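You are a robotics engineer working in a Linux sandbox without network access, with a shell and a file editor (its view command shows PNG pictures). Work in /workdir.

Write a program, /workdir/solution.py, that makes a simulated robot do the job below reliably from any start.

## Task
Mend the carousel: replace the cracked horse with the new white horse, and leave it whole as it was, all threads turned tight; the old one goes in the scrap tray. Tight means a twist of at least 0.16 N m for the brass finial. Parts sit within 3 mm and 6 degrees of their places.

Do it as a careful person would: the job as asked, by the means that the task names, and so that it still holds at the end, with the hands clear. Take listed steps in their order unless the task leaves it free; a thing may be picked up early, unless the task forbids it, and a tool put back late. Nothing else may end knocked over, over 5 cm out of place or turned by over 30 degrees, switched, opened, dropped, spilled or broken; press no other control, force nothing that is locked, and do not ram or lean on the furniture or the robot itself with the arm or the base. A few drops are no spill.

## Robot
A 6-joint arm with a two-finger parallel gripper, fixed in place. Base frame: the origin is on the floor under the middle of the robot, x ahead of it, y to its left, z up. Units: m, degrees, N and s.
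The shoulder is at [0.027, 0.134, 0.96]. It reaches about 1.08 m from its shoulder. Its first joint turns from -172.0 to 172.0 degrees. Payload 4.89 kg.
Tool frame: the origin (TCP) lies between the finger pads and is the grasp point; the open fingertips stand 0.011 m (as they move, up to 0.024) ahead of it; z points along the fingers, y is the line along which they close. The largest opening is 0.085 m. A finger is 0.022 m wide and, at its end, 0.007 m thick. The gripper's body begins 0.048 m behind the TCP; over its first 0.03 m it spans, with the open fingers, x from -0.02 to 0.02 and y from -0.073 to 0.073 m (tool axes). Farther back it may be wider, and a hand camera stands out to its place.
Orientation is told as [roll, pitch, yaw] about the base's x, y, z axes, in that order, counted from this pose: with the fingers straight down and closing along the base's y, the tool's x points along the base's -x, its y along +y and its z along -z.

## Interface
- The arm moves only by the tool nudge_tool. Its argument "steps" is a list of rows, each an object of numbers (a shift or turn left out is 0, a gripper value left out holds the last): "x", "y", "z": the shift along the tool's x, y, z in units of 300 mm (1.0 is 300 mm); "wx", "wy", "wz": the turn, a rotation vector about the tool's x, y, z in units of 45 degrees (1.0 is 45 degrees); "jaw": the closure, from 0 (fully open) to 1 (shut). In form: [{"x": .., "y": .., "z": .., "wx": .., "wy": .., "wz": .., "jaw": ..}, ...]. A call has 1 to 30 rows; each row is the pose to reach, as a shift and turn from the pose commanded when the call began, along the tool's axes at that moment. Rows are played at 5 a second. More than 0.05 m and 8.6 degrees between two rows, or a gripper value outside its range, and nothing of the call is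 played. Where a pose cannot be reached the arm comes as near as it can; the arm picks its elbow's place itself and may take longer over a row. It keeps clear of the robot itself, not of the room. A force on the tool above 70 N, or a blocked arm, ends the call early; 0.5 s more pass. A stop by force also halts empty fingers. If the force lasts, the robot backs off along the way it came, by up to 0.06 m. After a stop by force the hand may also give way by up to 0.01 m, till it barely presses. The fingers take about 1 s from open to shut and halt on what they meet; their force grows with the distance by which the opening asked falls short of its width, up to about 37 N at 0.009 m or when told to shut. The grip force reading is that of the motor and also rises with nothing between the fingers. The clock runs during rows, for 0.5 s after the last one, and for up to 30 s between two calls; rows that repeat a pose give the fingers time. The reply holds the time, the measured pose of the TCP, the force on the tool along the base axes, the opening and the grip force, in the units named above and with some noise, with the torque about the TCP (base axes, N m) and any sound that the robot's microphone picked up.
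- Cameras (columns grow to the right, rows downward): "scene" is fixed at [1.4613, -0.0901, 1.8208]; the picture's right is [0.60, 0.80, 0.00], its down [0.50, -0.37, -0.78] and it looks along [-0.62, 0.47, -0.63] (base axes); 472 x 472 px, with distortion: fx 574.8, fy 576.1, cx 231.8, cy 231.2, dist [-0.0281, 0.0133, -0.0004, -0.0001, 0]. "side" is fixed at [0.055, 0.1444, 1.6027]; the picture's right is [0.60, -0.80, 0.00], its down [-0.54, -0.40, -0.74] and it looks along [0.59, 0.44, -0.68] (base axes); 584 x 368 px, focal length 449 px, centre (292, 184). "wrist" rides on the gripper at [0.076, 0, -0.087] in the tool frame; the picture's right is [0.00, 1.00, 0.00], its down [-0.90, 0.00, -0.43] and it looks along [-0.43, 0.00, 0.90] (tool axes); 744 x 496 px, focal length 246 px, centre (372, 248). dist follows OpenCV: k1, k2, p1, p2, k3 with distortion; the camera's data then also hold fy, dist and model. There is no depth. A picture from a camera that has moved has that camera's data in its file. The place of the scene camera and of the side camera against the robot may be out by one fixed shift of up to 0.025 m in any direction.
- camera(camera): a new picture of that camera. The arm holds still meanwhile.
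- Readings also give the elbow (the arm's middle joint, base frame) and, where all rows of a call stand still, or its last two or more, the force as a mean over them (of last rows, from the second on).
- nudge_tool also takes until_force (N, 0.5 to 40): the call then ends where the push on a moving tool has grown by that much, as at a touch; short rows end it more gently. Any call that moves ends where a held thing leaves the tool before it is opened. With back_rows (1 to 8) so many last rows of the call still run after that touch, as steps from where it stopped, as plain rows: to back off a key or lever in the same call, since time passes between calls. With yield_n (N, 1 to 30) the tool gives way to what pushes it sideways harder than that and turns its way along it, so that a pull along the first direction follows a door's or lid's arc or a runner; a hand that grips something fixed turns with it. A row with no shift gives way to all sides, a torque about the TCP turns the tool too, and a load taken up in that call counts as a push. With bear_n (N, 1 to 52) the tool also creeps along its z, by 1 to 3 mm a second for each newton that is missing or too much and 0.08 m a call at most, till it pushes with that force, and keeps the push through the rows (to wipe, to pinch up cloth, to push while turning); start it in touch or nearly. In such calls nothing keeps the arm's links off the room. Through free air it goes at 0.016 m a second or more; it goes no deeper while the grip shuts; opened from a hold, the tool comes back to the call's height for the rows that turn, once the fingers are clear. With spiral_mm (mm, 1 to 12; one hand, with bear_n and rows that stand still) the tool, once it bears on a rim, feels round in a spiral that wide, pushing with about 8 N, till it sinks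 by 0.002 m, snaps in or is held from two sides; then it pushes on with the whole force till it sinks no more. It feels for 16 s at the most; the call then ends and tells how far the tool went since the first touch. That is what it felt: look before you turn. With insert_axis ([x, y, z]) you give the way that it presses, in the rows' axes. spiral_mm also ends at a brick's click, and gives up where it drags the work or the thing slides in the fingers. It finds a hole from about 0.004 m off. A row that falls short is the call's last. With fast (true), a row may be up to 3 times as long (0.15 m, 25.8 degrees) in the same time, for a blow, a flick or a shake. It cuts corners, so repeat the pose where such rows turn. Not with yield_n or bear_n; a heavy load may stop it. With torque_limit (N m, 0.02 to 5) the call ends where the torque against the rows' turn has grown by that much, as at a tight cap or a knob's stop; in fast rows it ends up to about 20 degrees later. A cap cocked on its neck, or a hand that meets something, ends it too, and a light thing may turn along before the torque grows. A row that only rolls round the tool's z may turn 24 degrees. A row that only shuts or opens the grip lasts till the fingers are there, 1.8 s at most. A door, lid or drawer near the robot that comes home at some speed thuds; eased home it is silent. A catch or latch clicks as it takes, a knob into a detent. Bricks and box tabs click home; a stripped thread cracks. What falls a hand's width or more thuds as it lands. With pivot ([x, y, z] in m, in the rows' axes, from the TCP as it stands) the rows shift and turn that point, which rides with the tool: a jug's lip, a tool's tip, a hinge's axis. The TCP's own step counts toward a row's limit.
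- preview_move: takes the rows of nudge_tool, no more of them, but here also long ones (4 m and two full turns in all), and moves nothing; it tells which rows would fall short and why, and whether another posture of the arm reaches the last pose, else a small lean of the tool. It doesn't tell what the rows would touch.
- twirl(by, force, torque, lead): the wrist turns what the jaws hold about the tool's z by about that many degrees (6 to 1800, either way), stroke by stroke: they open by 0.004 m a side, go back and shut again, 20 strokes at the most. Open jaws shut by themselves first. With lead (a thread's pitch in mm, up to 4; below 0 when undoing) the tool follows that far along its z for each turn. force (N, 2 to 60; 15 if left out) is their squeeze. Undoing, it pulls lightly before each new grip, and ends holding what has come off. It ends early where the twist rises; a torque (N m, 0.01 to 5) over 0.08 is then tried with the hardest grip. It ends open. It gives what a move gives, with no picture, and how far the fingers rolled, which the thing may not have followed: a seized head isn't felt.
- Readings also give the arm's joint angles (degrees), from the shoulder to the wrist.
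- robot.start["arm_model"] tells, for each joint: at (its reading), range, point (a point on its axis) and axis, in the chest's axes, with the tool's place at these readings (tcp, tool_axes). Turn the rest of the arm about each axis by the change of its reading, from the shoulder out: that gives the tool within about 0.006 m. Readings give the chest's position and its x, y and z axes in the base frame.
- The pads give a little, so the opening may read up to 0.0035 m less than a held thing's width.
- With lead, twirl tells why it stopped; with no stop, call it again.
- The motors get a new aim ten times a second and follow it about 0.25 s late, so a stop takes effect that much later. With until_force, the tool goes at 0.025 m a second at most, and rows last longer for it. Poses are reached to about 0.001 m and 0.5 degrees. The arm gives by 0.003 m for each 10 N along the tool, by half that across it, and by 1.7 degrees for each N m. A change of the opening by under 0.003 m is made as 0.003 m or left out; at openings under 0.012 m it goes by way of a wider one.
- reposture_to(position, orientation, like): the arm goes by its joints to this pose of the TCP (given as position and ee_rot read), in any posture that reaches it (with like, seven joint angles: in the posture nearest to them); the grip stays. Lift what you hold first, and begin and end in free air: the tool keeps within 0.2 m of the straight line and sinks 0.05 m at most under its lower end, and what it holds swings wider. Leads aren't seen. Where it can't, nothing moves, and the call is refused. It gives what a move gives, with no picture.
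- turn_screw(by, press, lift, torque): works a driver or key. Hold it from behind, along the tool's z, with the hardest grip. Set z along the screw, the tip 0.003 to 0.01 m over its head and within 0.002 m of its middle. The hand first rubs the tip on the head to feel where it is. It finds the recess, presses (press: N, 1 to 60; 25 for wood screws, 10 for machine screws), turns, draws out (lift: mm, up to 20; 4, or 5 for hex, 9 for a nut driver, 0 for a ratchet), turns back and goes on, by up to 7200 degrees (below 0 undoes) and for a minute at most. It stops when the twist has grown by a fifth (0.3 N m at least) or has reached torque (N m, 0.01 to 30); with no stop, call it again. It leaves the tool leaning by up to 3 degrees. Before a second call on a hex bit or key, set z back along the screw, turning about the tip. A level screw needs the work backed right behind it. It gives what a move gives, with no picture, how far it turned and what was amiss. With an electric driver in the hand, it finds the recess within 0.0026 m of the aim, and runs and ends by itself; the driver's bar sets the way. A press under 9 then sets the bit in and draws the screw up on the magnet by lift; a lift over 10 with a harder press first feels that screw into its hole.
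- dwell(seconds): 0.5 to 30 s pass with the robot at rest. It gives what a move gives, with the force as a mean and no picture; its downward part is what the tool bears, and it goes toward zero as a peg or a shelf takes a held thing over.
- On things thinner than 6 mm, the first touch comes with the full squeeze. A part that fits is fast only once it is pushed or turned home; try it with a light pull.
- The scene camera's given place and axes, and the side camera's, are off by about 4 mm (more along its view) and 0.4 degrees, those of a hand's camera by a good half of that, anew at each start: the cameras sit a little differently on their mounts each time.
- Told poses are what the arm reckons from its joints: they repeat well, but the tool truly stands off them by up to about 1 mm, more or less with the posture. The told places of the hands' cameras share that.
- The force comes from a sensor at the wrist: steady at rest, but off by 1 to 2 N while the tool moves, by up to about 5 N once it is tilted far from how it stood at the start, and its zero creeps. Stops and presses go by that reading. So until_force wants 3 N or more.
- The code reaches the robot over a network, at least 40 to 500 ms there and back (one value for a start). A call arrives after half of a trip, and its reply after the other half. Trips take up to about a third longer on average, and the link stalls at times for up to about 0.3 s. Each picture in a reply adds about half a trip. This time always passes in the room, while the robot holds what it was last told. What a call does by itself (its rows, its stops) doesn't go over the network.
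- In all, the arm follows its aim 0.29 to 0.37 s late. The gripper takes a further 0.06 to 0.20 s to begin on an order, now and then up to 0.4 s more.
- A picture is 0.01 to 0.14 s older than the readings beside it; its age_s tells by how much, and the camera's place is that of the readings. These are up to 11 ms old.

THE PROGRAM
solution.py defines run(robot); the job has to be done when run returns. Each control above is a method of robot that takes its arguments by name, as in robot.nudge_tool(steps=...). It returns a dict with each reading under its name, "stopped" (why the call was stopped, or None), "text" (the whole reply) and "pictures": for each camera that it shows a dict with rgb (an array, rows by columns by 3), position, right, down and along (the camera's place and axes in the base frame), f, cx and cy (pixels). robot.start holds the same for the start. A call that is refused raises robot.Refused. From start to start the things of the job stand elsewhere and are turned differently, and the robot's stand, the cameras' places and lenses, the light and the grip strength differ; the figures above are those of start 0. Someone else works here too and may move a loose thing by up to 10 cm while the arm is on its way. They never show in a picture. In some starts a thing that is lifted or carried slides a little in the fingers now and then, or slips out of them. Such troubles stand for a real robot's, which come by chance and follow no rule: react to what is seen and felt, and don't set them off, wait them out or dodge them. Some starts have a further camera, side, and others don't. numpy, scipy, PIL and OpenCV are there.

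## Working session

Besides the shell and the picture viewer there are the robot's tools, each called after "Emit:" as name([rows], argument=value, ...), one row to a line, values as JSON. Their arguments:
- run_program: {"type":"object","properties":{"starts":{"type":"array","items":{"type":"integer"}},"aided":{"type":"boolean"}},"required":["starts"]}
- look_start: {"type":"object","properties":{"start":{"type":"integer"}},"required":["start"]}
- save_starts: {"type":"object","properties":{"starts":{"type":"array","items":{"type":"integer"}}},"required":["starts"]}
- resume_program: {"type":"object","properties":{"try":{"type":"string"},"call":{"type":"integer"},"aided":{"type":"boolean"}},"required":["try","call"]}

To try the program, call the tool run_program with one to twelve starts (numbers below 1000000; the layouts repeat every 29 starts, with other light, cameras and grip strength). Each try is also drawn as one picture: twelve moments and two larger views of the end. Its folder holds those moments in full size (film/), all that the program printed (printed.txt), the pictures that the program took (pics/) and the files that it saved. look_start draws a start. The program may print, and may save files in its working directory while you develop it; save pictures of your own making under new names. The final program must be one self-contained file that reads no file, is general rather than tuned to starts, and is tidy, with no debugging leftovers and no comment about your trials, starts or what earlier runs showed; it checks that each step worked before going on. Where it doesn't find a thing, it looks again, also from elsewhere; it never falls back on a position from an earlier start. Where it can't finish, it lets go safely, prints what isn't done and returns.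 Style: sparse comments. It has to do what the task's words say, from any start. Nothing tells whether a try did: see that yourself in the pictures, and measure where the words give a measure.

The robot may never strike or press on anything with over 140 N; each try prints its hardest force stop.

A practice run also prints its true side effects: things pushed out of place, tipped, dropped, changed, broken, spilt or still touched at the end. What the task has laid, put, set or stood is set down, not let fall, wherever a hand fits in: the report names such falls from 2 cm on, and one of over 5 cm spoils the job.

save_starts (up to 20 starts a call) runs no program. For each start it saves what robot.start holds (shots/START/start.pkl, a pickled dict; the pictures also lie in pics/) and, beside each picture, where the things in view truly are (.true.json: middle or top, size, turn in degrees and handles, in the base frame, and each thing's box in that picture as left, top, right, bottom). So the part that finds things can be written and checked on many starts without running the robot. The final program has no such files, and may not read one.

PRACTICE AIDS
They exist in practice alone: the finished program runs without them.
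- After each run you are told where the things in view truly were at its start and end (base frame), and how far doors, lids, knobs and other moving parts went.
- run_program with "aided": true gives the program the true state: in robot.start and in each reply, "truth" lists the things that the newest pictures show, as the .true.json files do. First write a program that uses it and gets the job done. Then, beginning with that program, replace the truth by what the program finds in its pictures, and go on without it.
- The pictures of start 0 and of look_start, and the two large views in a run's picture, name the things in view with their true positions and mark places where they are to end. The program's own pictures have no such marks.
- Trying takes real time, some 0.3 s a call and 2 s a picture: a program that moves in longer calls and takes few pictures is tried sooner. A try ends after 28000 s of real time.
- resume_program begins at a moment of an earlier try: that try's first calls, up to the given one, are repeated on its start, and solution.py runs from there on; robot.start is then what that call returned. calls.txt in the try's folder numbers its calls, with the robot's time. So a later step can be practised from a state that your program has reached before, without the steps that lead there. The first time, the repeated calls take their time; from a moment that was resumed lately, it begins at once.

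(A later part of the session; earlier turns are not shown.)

Emit:
run_program(starts=[8024,8025,8026,8027,8028,8029,8030,8031,8032,8033,8034,8035])

```text
start 8024: the program ran to its end; ended at 426 s after 247 calls; force stops 0; side effects: none; picture: runs/060_start8024/film.png
truly, at the start (base frame, m): carousel base middle [0.395, 0.759, 0.899], turned 7.0 degrees; white horse middle [0.612, 0.623, 0.855], turned 0.0 degrees; white horse middle [0.445, 0.766, 0.891], turned 97.0 degrees; white horse middle [0.388, 0.808, 0.891], turned -173.0 degrees; white horse middle [0.346, 0.752, 0.891], turned -83.0 degrees; striped canopy middle [0.395, 0.759, 0.961], turned 7.0 degrees; brass finial middle [0.395, 0.759, 1.004], turned 7.0 degrees; cracked horse middle [0.402, 0.71, 0.891], turned 7.0 degrees; scrap tray top [0.205, 0.665, 0.804], turned 0.0 degrees
truly, at the end (base frame, m): carousel base middle [0.395, 0.759, 0.899], turned 7.0 degrees; white horse middle [0.403, 0.71, 0.891], turned 8.0 degrees; white horse middle [0.445, 0.767, 0.891], turned 97.0 degrees; white horse middle [0.388, 0.809, 0.891], turned -173.0 degrees; white horse middle [0.346, 0.752, 0.891], turned -83.0 degrees; striped canopy middle [0.395, 0.76, 0.961], turned 7.0 degrees; brass finial middle [0.395, 0.759, 1.004], turned 107.0 degrees; cracked horse middle [0.197, 0.663, 0.811], turned -93.0 degrees; scrap tray top [0.205, 0.665, 0.804], turned 0.0 degrees; scrap tray middle [0.205, 0.665, 0.817], turned 0.0 degrees; wooden block middle [0.611, 0.623, 0.808], turned 0.0 degrees
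truly, parts that move: top wrapping sideboard drawer slides from 0 (shut) to 308 (open) mm: 0 at the start, 0 to 0 on the way, 0 at the end; middle wrapping sideboard drawer slides from 0 (shut) to 308 (open) mm: 0 at the start, 0 to 0 on the way, 0 at the end
The carousel is mended.

start 8025: the program ran to its end; ended at 458 s after 261 calls; force stops 0; side effects: none; picture: runs/060_start8025/film.png
truly, at the start (base frame, m): carousel base middle [0.514, 0.625, 0.899], turned 42.0 degrees; white horse middle [0.742, 0.531, 0.855], turned -29.0 degrees; white horse middle [0.55, 0.66, 0.891], turned 132.0 degrees; white horse middle [0.479, 0.662, 0.891], turned -138.0 degrees; white horse middle [0.477, 0.591, 0.891], turned -48.0 degrees; striped canopy middle [0.514, 0.625, 0.961], turned 42.0 degrees; brass finial middle [0.514, 0.625, 1.004], turned 42.0 degrees; cracked horse middle [0.548, 0.589, 0.891], turned 42.0 degrees; scrap tray top [0.305, 0.565, 0.804], turned 0.0 degrees; tissue box middle [0.048, 0.629, 0.836], turned 18.0 degrees
truly, at the end (base frame, m): carousel base middle [0.514, 0.625, 0.899], turned 42.0 degrees; white horse middle [0.548, 0.589, 0.891], turned 42.0 degrees; white horse middle [0.55, 0.66, 0.891], turned 132.0 degrees; white horse middle [0.479, 0.662, 0.891], turned -138.0 degrees; white horse middle [0.477, 0.591, 0.891], turned -48.0 degrees; striped canopy middle [0.514, 0.625, 0.961], turned 42.0 degrees; brass finial middle [0.514, 0.625, 1.004], turned 78.0 degrees; cracked horse middle [0.301, 0.558, 0.811], turned -15.0 degrees; scrap tray top [0.305, 0.565, 0.804], turned 0.0 degrees; scrap tray middle [0.305, 0.565, 0.817], turned 0.0 degrees
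truly, parts that move: top wrapping sideboard drawer slides from 0 (shut) to 308 (open) mm: 0 at the start, 0 to 0 on the way, 0 at the end
The carousel is mended.

start 8026: the program ran to its end; ended at 481 s after 261 calls; force stops 0; side effects: none; picture: runs/060_start8026/film.png
truly, at the start (base frame, m): carousel base middle [0.614, 0.634, 0.899], turned -37.0 degrees; white horse middle [0.81, 0.533, 0.855], turned 18.0 degrees; white horse middle [0.654, 0.604, 0.891], turned 53.0 degrees; white horse middle [0.643, 0.674, 0.891], turned 143.0 degrees; white horse middle [0.574, 0.663, 0.891], turned -127.0 degrees; striped canopy middle [0.614, 0.634, 0.961], turned -37.0 degrees; brass finial middle [0.614, 0.634, 1.004], turned -37.0 degrees; cracked horse middle [0.584, 0.593, 0.891], turned -37.0 degrees; scrap tray top [0.405, 0.565, 0.804], turned 0.0 degrees; tissue box middle [0.149, 0.629, 0.836], turned 18.0 degrees; scrap tray middle [0.405, 0.565, 0.817], turned 0.0 degrees
truly, at the end (base frame, m): carousel base middle [0.614, 0.634, 0.899], turned -37.0 degrees; white horse middle [0.584, 0.593, 0.891], turned -38.0 degrees; white horse middle [0.654, 0.604, 0.891], turned 53.0 degrees; white horse middle [0.643, 0.674, 0.891], turned 143.0 degrees; striped canopy middle [0.614, 0.633, 0.961], turned -37.0 degrees; brass finial middle [0.614, 0.634, 1.004], turned -3.0 degrees; cracked horse middle [0.401, 0.558, 0.811], turned -37.0 degrees; scrap tray top [0.405, 0.564, 0.804], turned 0.0 degrees; scrap tray middle [0.405, 0.564, 0.817], turned 0.0 degrees
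truly, parts that move: top wrapping sideboard drawer slides from 0 (shut) to 308 (open) mm: 0 at the start, 0 to 0 on the way, 0 at the end; middle wrapping sideboard drawer slides from 0 (shut) to 308 (open) mm: 0 at the start, 0 to 0 on the way, 0 at the end
Could not lay the cracked horse in the tray: stopped in row 5: the held thing left the tool; the commanded pose is now the measured one.
The carousel is mended.

start 8027: the program ran to its end; ended at 469 s after 251 calls; force stops 0; side effects: none; picture: runs/060_start8027/film.png
truly, at the start (base frame, m): carousel base middle [0.561, 0.657, 0.899], turned -5.0 degrees; white horse middle [0.697, 0.507, 0.855], turned -10.0 degrees; white horse middle [0.611, 0.654, 0.891], turned 85.0 degrees; white horse middle [0.564, 0.707, 0.891], turned 175.0 degrees; white horse middle [0.511, 0.661, 0.891], turned -95.0 degrees; striped canopy middle [0.561, 0.657, 0.961], turned -5.0 degrees; brass finial middle [0.561, 0.657, 1.004], turned -5.0 degrees; cracked horse middle [0.557, 0.607, 0.891], turned -5.0 degrees; scrap tray top [0.355, 0.565, 0.804], turned 0.0 degrees; tissue box middle [0.099, 0.629, 0.836], turned 18.0 degrees; scrap tray middle [0.355, 0.565, 0.817], turned 0.0 degrees
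truly, at the end (base frame, m): carousel base middle [0.56, 0.657, 0.899], turned -5.0 degrees; white horse middle [0.556, 0.607, 0.891], turned -5.0 degrees; white horse middle [0.61, 0.653, 0.891], turned 85.0 degrees; white horse middle [0.564, 0.707, 0.891], turned 175.0 degrees; white horse middle [0.51, 0.661, 0.891], turned -95.0 degrees; striped canopy middle [0.559, 0.657, 0.961], turned -5.0 degrees; brass finial middle [0.56, 0.657, 1.004], turned 30.0 degrees; cracked horse middle [0.345, 0.564, 0.811], turned -106.0 degrees; scrap tray top [0.355, 0.565, 0.804], turned 0.0 degrees; scrap tray middle [0.355, 0.565, 0.817], turned 0.0 degrees; wooden block middle [0.696, 0.507, 0.808], turned -10.0 degrees
truly, parts that move: top wrapping sideboard drawer slides from 0 (shut) to 308 (open) mm: 0 at the start, 0 to 0 on the way, 0 at the end; middle wrapping sideboard drawer slides from 0 (shut) to 308 (open) mm: 0 at the start, 0 to 0 on the way, 0 at the end
Could not take the finial off: stopped in row 2: the held thing left the tool; the commanded pose is now the measured one.
The carousel is mended.

start 8028: the program ran to its end; ended at 488 s after 269 calls; force stops 0; side effects: none; picture: runs/060_start8028/film.png
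truly, at the start (base frame, m): carousel base middle [0.6, 0.625, 0.899], turned 6.0 degrees; white horse middle [0.797, 0.559, 0.855], turned 28.0 degrees; white horse middle [0.649, 0.631, 0.891], turned 96.0 degrees; white horse middle [0.593, 0.675, 0.891], turned -174.0 degrees; white horse middle [0.55, 0.619, 0.891], turned -84.0 degrees; striped canopy middle [0.6, 0.625, 0.961], turned 6.0 degrees; brass finial middle [0.6, 0.625, 1.004], turned 6.0 degrees; cracked horse middle [0.606, 0.575, 0.891], turned 6.0 degrees; scrap tray top [0.405, 0.615, 0.804], turned 0.0 degrees
truly, at the end (base frame, m): carousel base middle [0.601, 0.626, 0.899], turned 5.0 degrees; white horse middle [0.606, 0.576, 0.891], turned 5.0 degrees; white horse middle [0.65, 0.631, 0.891], turned 95.0 degrees; white horse middle [0.596, 0.676, 0.891], turned -175.0 degrees; white horse middle [0.551, 0.62, 0.891], turned -85.0 degrees; striped canopy middle [0.601, 0.625, 0.961], turned 5.0 degrees; brass finial middle [0.601, 0.626, 1.004], turned 48.0 degrees; cracked horse middle [0.413, 0.618, 0.811], turned 108.0 degrees; scrap tray top [0.406, 0.615, 0.804], turned 0.0 degrees; scrap tray middle [0.406, 0.615, 0.817], turned 0.0 degrees
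truly, parts that move: top wrapping sideboard drawer slides from 0 (shut) to 308 (open) mm: 0 at the start, 0 to 0 on the way, 0 at the end
The carousel is mended.

start 8029: the program ran to its end; ended at 502 s after 260 calls; force stops 0; side effects: none; picture: runs/060_start8029/film.png
truly, at the start (base frame, m): carousel base middle [0.516, 0.598, 0.899], turned 42.0 degrees; white horse middle [0.703, 0.55, 0.855], turned -8.0 degrees; white horse middle [0.553, 0.632, 0.891], turned 132.0 degrees; white horse middle [0.482, 0.635, 0.891], turned -138.0 degrees; white horse middle [0.48, 0.564, 0.891], turned -48.0 degrees; striped canopy middle [0.516, 0.598, 0.961], turned 42.0 degrees; brass finial middle [0.516, 0.598, 1.004], turned 42.0 degrees; cracked horse middle [0.55, 0.562, 0.891], turned 42.0 degrees; scrap tray top [0.305, 0.565, 0.804], turned 0.0 degrees
truly, at the end (base frame, m): carousel base middle [0.516, 0.598, 0.899], turned 42.0 degrees; white horse middle [0.551, 0.562, 0.891], turned 41.0 degrees; white horse middle [0.553, 0.632, 0.891], turned 132.0 degrees; white horse middle [0.482, 0.635, 0.891], turned -138.0 degrees; white horse middle [0.479, 0.564, 0.891], turned -48.0 degrees; striped canopy middle [0.516, 0.598, 0.961], turned 42.0 degrees; brass finial middle [0.516, 0.598, 1.004], turned 109.0 degrees; cracked horse middle [0.301, 0.557, 0.811], turned -37.0 degrees; scrap tray top [0.305, 0.564, 0.804], turned 0.0 degrees; scrap tray middle [0.305, 0.564, 0.817], turned 0.0 degrees; wooden block middle [0.701, 0.551, 0.808], turned -8.0 degrees
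truly, parts that move: top wrapping sideboard drawer slides from 0 (shut) to 308 (open) mm: 0 at the start, 0 to 0 on the way, 0 at the end; middle wrapping sideboard drawer slides from 0 (shut) to 308 (open) mm: 0 at the start, 0 to 0 on the way, 0 at the end
The carousel is mended.

start 8030: the program ran to its end; ended at 549 s after 248 calls; force stops 0; side effects: none; picture: runs/060_start8030/film.png
truly, at the start (base frame, m): carousel base middle [0.468, 0.673, 0.899], turned 0.0 degrees; white horse middle [0.68, 0.614, 0.855], turned 14.0 degrees; white horse middle [0.518, 0.674, 0.891], turned 90.0 degrees; white horse middle [0.468, 0.723, 0.891], turned 180.0 degrees; white horse middle [0.418, 0.672, 0.891], turned -90.0 degrees; striped canopy middle [0.468, 0.673, 0.961], turned 0.0 degrees; brass finial middle [0.468, 0.673, 1.004], turned 0.0 degrees; cracked horse middle [0.469, 0.623, 0.891], turned 0.0 degrees; scrap tray top [0.255, 0.665, 0.804], turned 0.0 degrees; scrap tray middle [0.255, 0.665, 0.817], turned 0.0 degrees; tissue box middle [-0.002, 0.729, 0.836], turned 18.0 degrees
truly, at the end (base frame, m): carousel base middle [0.468, 0.673, 0.899], turned 0.0 degrees; white horse middle [0.469, 0.623, 0.891], turned -1.0 degrees; white horse middle [0.518, 0.673, 0.891], turned 90.0 degrees; white horse middle [0.468, 0.723, 0.891], turned 180.0 degrees; white horse middle [0.418, 0.672, 0.891], turned -90.0 degrees; striped canopy middle [0.468, 0.672, 0.961], turned 0.0 degrees; brass finial middle [0.468, 0.673, 1.004], turned 63.0 degrees; cracked horse middle [0.248, 0.66, 0.811], turned -57.0 degrees; scrap tray top [0.255, 0.665, 0.804], turned 0.0 degrees; scrap tray middle [0.255, 0.665, 0.817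], turned 0.0 degrees
truly, parts that move: top wrapping sideboard drawer slides from 0 (shut) to 308 (open) mm: 0 at the start, 0 to 0 on the way, 0 at the end; middle wrapping sideboard drawer slides from 0 (shut) to 308 (open) mm: 0 at the start, 0 to 0 on the way, 0 at the end
The carousel is mended.

start 8031: the program ran to its end; ended at 511 s after 240 calls; force stops 0; side effects: none; picture: runs/060_start8031/film.png
truly, at the start (base frame, m): carousel base middle [0.464, 0.634, 0.899], turned 19.0 degrees; white horse middle [0.651, 0.534, 0.855], turned -2.0 degrees; white horse middle [0.511, 0.651, 0.891], turned 109.0 degrees; white horse middle [0.447, 0.681, 0.891], turned -161.0 degrees; white horse middle [0.417, 0.616, 0.891], turned -71.0 degrees; striped canopy middle [0.464, 0.634, 0.961], turned 19.0 degrees; brass finial middle [0.464, 0.634, 1.004], turned 19.0 degrees; cracked horse middle [0.481, 0.587, 0.891], turned 19.0 degrees; scrap tray top [0.255, 0.615, 0.804], turned 0.0 degrees; scrap tray middle [0.255, 0.615, 0.817], turned 0.0 degrees
truly, at the end (base frame, m): carousel base middle [0.464, 0.634, 0.899], turned 19.0 degrees; white horse middle [0.482, 0.586, 0.891], turned 18.0 degrees; white horse middle [0.511, 0.651, 0.891], turned 109.0 degrees; white horse middle [0.447, 0.681, 0.891], turned -161.0 degrees; white horse middle [0.417, 0.616, 0.891], turned -71.0 degrees; striped canopy middle [0.465, 0.633, 0.961], turned 19.0 degrees; brass finial middle [0.464, 0.634, 1.004], turned 86.0 degrees; cracked horse middle [0.253, 0.608, 0.811], turned -21.0 degrees; scrap tray top [0.255, 0.615, 0.804], turned 0.0 degrees; scrap tray middle [0.255, 0.615, 0.817], turned 0.0 degrees; wooden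 block middle [0.65, 0.534, 0.808], turned -2.0 degrees
truly, parts that move: top wrapping sideboard drawer slides from 0 (shut) to 308 (open) mm: 0 at the start, 0 to 0 on the way, 0 at the end; middle wrapping sideboard drawer slides from 0 (shut) to 308 (open) mm: 0 at the start, 0 to 0 on the way, 0 at the end
The carousel is mended.

start 8032: the program ran to its end; ended at 482 s after 261 calls; force stops 0; side effects: none; picture: runs/060_start8032/film.png
truly, at the start (base frame, m): carousel base middle [0.538, 0.506, 0.899], turned 2.0 degrees; white horse middle [0.712, 0.447, 0.855], turned 19.0 degrees; white horse middle [0.587, 0.509, 0.891], turned 92.0 degrees; white horse middle [0.534, 0.556, 0.891], turned -178.0 degrees; white horse middle [0.488, 0.503, 0.891], turned -88.0 degrees; striped canopy middle [0.538, 0.506, 0.961], turned 2.0 degrees; brass finial middle [0.538, 0.506, 1.004], turned 2.0 degrees; cracked horse middle [0.541, 0.456, 0.891], turned 2.0 degrees; scrap tray top [0.355, 0.515, 0.804], turned 0.0 degrees
truly, at the end (base frame, m): carousel base middle [0.538, 0.506, 0.899], turned 2.0 degrees; white horse middle [0.541, 0.456, 0.891], turned 2.0 degrees; white horse middle [0.588, 0.509, 0.891], turned 92.0 degrees; white horse middle [0.536, 0.556, 0.891], turned -178.0 degrees; white horse middle [0.489, 0.503, 0.891], turned -88.0 degrees; striped canopy middle [0.539, 0.506, 0.961], turned 2.0 degrees; brass finial middle [0.538, 0.506, 1.004], turned 53.0 degrees; cracked horse middle [0.355, 0.506, 0.811], turned -17.0 degrees; scrap tray top [0.355, 0.514, 0.804], turned 0.0 degrees; scrap tray middle [0.355, 0.514, 0.817], turned 0.0 degrees; wooden block middle [0.711, 0.447, 0.808],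 turned 19.0 degrees
truly, parts that move: top wrapping sideboard drawer slides from 0 (shut) to 308 (open) mm: 0 at the start, 0 to 0 on the way, 0 at the end
The carousel is mended.

start 8033: the program ran to its end; ended at 841 s after 351 calls; force stops 0; side effects: none; picture: runs/060_start8033/film.png
truly, at the start (base frame, m): carousel base middle [0.573, 0.685, 0.899], turned -23.0 degrees; white horse middle [0.722, 0.509, 0.855], turned -32.0 degrees; white horse middle [0.619, 0.666, 0.891], turned 67.0 degrees; white horse middle [0.591, 0.732, 0.891], turned 157.0 degrees; white horse middle [0.526, 0.704, 0.891], turned -113.0 degrees; striped canopy middle [0.573, 0.685, 0.961], turned -23.0 degrees; brass finial middle [0.573, 0.685, 1.004], turned -23.0 degrees; cracked horse middle [0.554, 0.639, 0.891], turned -23.0 degrees; scrap tray top [0.355, 0.565, 0.804], turned 0.0 degrees
truly, at the end (base frame, m): carousel base middle [0.572, 0.685, 0.899], turned -24.0 degrees; white horse middle [0.553, 0.638, 0.891], turned -24.0 degrees; white horse middle [0.618, 0.666, 0.891], turned 66.0 degrees; white horse middle [0.591, 0.731, 0.891], turned 156.0 degrees; white horse middle [0.526, 0.704, 0.891], turned -114.0 degrees; striped canopy middle [0.572, 0.684, 0.961], turned -24.0 degrees; brass finial middle [0.572, 0.685, 1.004], turned 1.0 degrees; cracked horse middle [0.353, 0.558, 0.811], turned -20.0 degrees; scrap tray top [0.355, 0.565, 0.804], turned 0.0 degrees; scrap tray middle [0.355, 0.565, 0.817], turned 0.0 degrees; wooden block middle [0.722, 0.508, 0.808], turned -32.0 degrees
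truly, parts that move: top wrapping sideboard drawer slides from 0 (shut) to 308 (open) mm: 0 at the start, 0 to 0 on the way, 0 at the end; right wrapping sideboard door turns from 0 (shut) to 108 (open) degrees: 0 at the start, 0 to 0 on the way, 0 at the end; middle wrapping sideboard drawer slides from 0 (shut) to 308 (open) mm: 0 at the start, 0 to 0 on the way, 0 at the end
Could not take the finial off: stopped in row 20: the held thing left the tool; the commanded pose is now the measured one.
Could not fit the new horse: stopped in row 5: the held thing left the tool; the commanded pose is now the measured one.
Could not put the canopy back: stopped in row 5: the held thing left the tool; the commanded pose is now the measured one.
The carousel is mended.

start 8034: the program ran to its end; ended at 452 s after 259 calls; force stops 0; side effects: none; picture: runs/060_start8034/film.png
truly, at the start (base frame, m): carousel base middle [0.474, 0.638, 0.899], turned 10.0 degrees; white horse middle [0.664, 0.503, 0.855], turned 13.0 degrees; white horse middle [0.523, 0.647, 0.891], turned 100.0 degrees; white horse middle [0.425, 0.629, 0.891], turned -80.0 degrees; striped canopy middle [0.474, 0.638, 0.961], turned 10.0 degrees; brass finial middle [0.474, 0.638, 1.004], turned 10.0 degrees; cracked horse middle [0.483, 0.589, 0.891], turned 10.0 degrees; scrap tray top [0.255, 0.565, 0.804], turned 0.0 degrees; scrap tray middle [0.255, 0.565, 0.817], turned 0.0 degrees
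truly, at the end (base frame, m): carousel base middle [0.474, 0.637, 0.899], turned 9.0 degrees; white horse middle [0.483, 0.588, 0.891], turned 10.0 degrees; white horse middle [0.523, 0.647, 0.891], turned 99.0 degrees; striped canopy middle [0.474, 0.637, 0.961], turned 9.0 degrees; brass finial middle [0.474, 0.637, 1.004], turned 46.0 degrees; cracked horse middle [0.251, 0.557, 0.811], turned -29.0 degrees; scrap tray top [0.255, 0.565, 0.804], turned 0.0 degrees; scrap tray middle [0.255, 0.565, 0.817], turned 0.0 degrees; wooden block middle [0.663, 0.503, 0.808], turned 13.0 degrees
truly, parts that move: top wrapping sideboard drawer slides from 0 (shut) to 308 (open) mm: 0 at the start, 0 to 0 on the way, 0 at the end; middle wrapping sideboard drawer slides from 0 (shut) to 308 (open) mm: 0 at the start, 0 to 0 on the way, 0 at the end
The carousel is mended.

start 8035: the program ran to its end; ended at 472 s after 245 calls; force stops 0; side effects: none; picture: runs/060_start8035/film.png
truly, at the start (base frame, m): carousel base middle [0.567, 0.539, 0.899], turned 7.0 degrees; white horse middle [0.731, 0.474, 0.855], turned 33.0 degrees; white horse middle [0.616, 0.546, 0.891], turned 97.0 degrees; white horse middle [0.56, 0.589, 0.891], turned -173.0 degrees; white horse middle [0.517, 0.532, 0.891], turned -83.0 degrees; striped canopy middle [0.567, 0.539, 0.961], turned 7.0 degrees; brass finial middle [0.567, 0.539, 1.004], turned 7.0 degrees; cracked horse middle [0.574, 0.49, 0.891], turned 7.0 degrees; scrap tray top [0.355, 0.515, 0.804], turned 0.0 degrees; tissue box middle [0.099, 0.579, 0.836], turned 18.0 degrees
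truly, at the end (base frame, m): carousel base middle [0.567, 0.539, 0.899], turned 7.0 degrees; white horse middle [0.573, 0.489, 0.891], turned 6.0 degrees; white horse middle [0.616, 0.546, 0.891], turned 97.0 degrees; striped canopy middle [0.567, 0.539, 0.961], turned 6.0 degrees; brass finial middle [0.567, 0.539, 1.004], turned 73.0 degrees; cracked horse middle [0.358, 0.507, 0.811], turned 8.0 degrees; scrap tray top [0.355, 0.515, 0.804], turned 0.0 degrees; scrap tray middle [0.355, 0.515, 0.817], turned 0.0 degrees; wooden block middle [0.73, 0.473, 0.808], turned 33.0 degrees
truly, parts that move: top wrapping sideboard drawer slides from 0 (shut) to 308 (open) mm: 0 at the start, 0 to 0 on the way, 0 at the end
The carousel is mended.
```

View /workdir/runs/060_start8033/film.png

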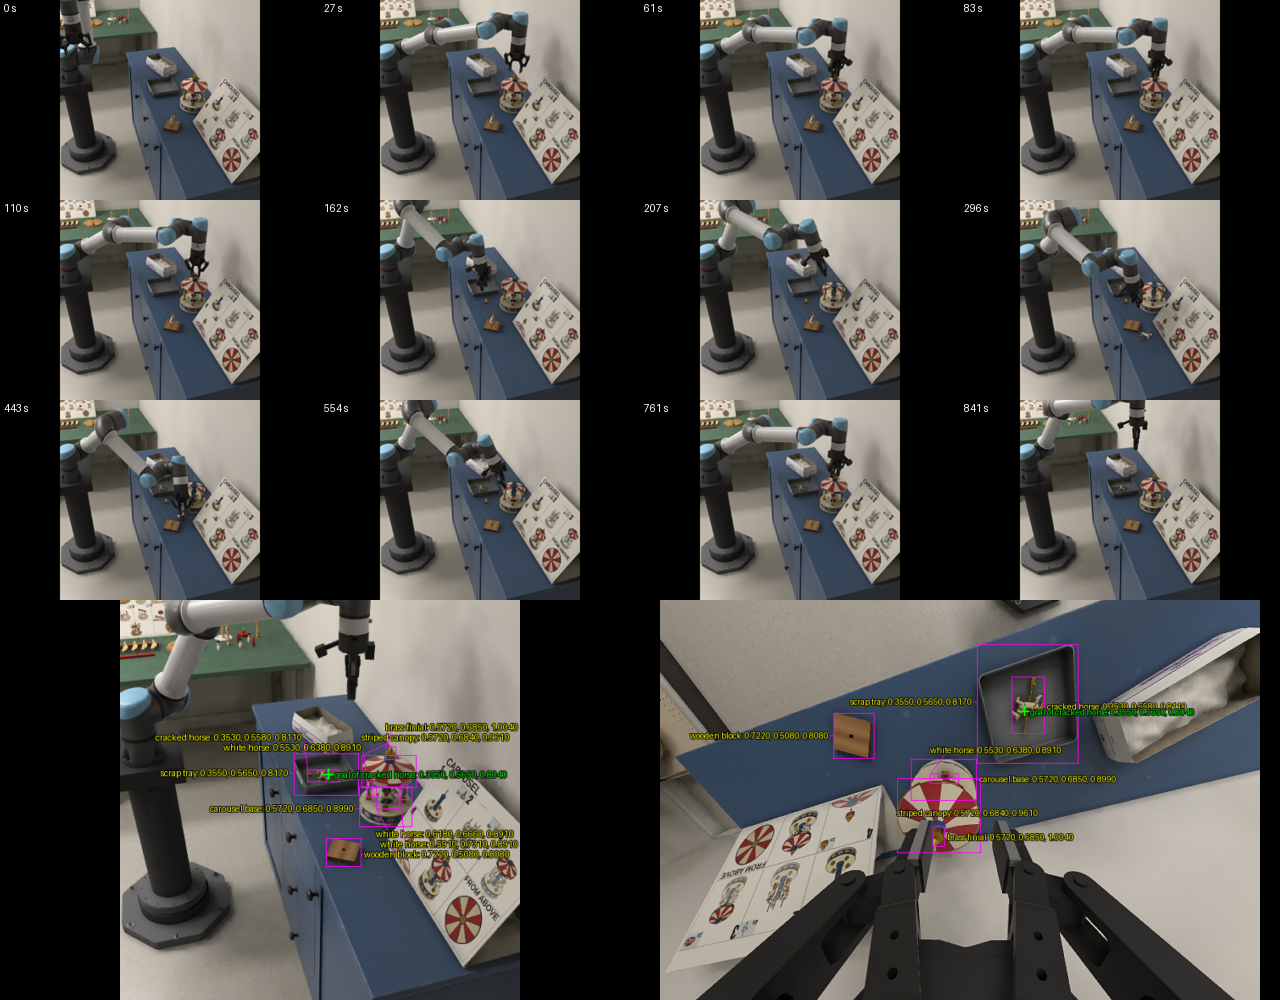

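```bash
cd /workdir && for d in runs/057_start*; do echo -n "$d twist: "; grep "tighten" $d/printed.txt | grep -o " T-\?[0-9.]*" | tr -d '\n'; echo; done; cmp solution.py runs/060_start8033/solution.py && cmp solution.py dev/final_058.py && echo "plain build, as last run"; grep -nE "open\(|pickle|truth|print\(|import " solution.py; grep -n "#" solution.py | grep -v -- "----"; grep -l "held thing left" runs/05[89]_start*/printed.txt runs/060_start*/printed.txt | cut -d/ -f2 | tr '\n' ' '; echo; cat runs/05[89]_start*/printed.txt runs/060_start*/printed.txt | sed 's/row [0-9]*/row N/' | cut -c1-95 | sort | uniq -c
```

```text
runs/057_start0 twist:  T0.01 T0.01 T0.00 T0.01 T0.08 T0.12 T0.15 T0.20 T0.20 T0.20 T0.12 T0.08 T0.23 T0.34
runs/057_start15 twist:  T-0.01 T0.00 T0.00 T0.01 T0.14 T0.17 T0.25
runs/057_start20 twist:  T0.00 T0.00 T0.02 T0.01 T0.16 T0.14 T0.02 T0.18 T0.23
runs/057_start22 twist:  T0.01 T0.01 T0.01 T0.00 T0.10 T0.02 T0.15 T0.19 T0.21 T0.28
runs/057_start6027 twist:  T0.00 T0.00 T0.00 T0.01 T0.18 T0.25
runs/057_start9 twist:  T0.02 T0.02 T0.02 T0.02 T0.01 T0.01 T0.01 T0.06 T0.17 T0.19 T0.25
plain build, as last run
6:from contextlib import suppress
7:from copy import copy
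8:from itertools import product, takewhile
10:import cv2
11:import numpy as np
12:from scipy.spatial.transform import Rotation
748:        votes *= room.open() * np.exp(-2 * chart.distance(near))
1036:    def open(self):
1991:            print(f'Could not {task}: {trouble}.')
2002:    print('Not done: ' + '; '.join(undone) + '.' if undone else 'The carousel is mended.')
184:# A model maps the eye (in the part's frame) to rows of: point, tangent, outward direction and
185:# the colour channel that falls on the way out (zero: any change of colour).
443:# Balls (x, y, z, radius) that outline a part.
607:# Marks are points of a part, listed by the stain that the pictures must show there.
608:# Those tagged 1 show only from above, and those tagged -1 only from below.
936:# Obstacles are clouds of points, each the top of something that stands on the sideboard.
1760:        # As it was if the arm can do that; else turned on by whole stripes.
058_start8004 059_start8013 059_start8018 059_start8021 060_start8026 060_start8027 060_start8033 
      1 Could not fit the new horse: stopped in row N: the held thing left the tool; the commanded pose
      1 Could not lay the cracked horse in the tray: stopped in row N: the held thing left the tool; th
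      2 Could not put the canopy back: stopped in row N: the held thing left the tool; the commanded po
      2 Could not screw the finial tight: stopped in row N: the held thing left the tool; the commanded
      3 Could not screw the finial tight: the finial stands in an awkward place.
      1 Could not stand the finial up: stopped in row N: the held thing left the tool; the commanded po
      3 Could not take the finial off: stopped in row N: the held thing left the tool; the commanded po
     36 The carousel is mended.
```

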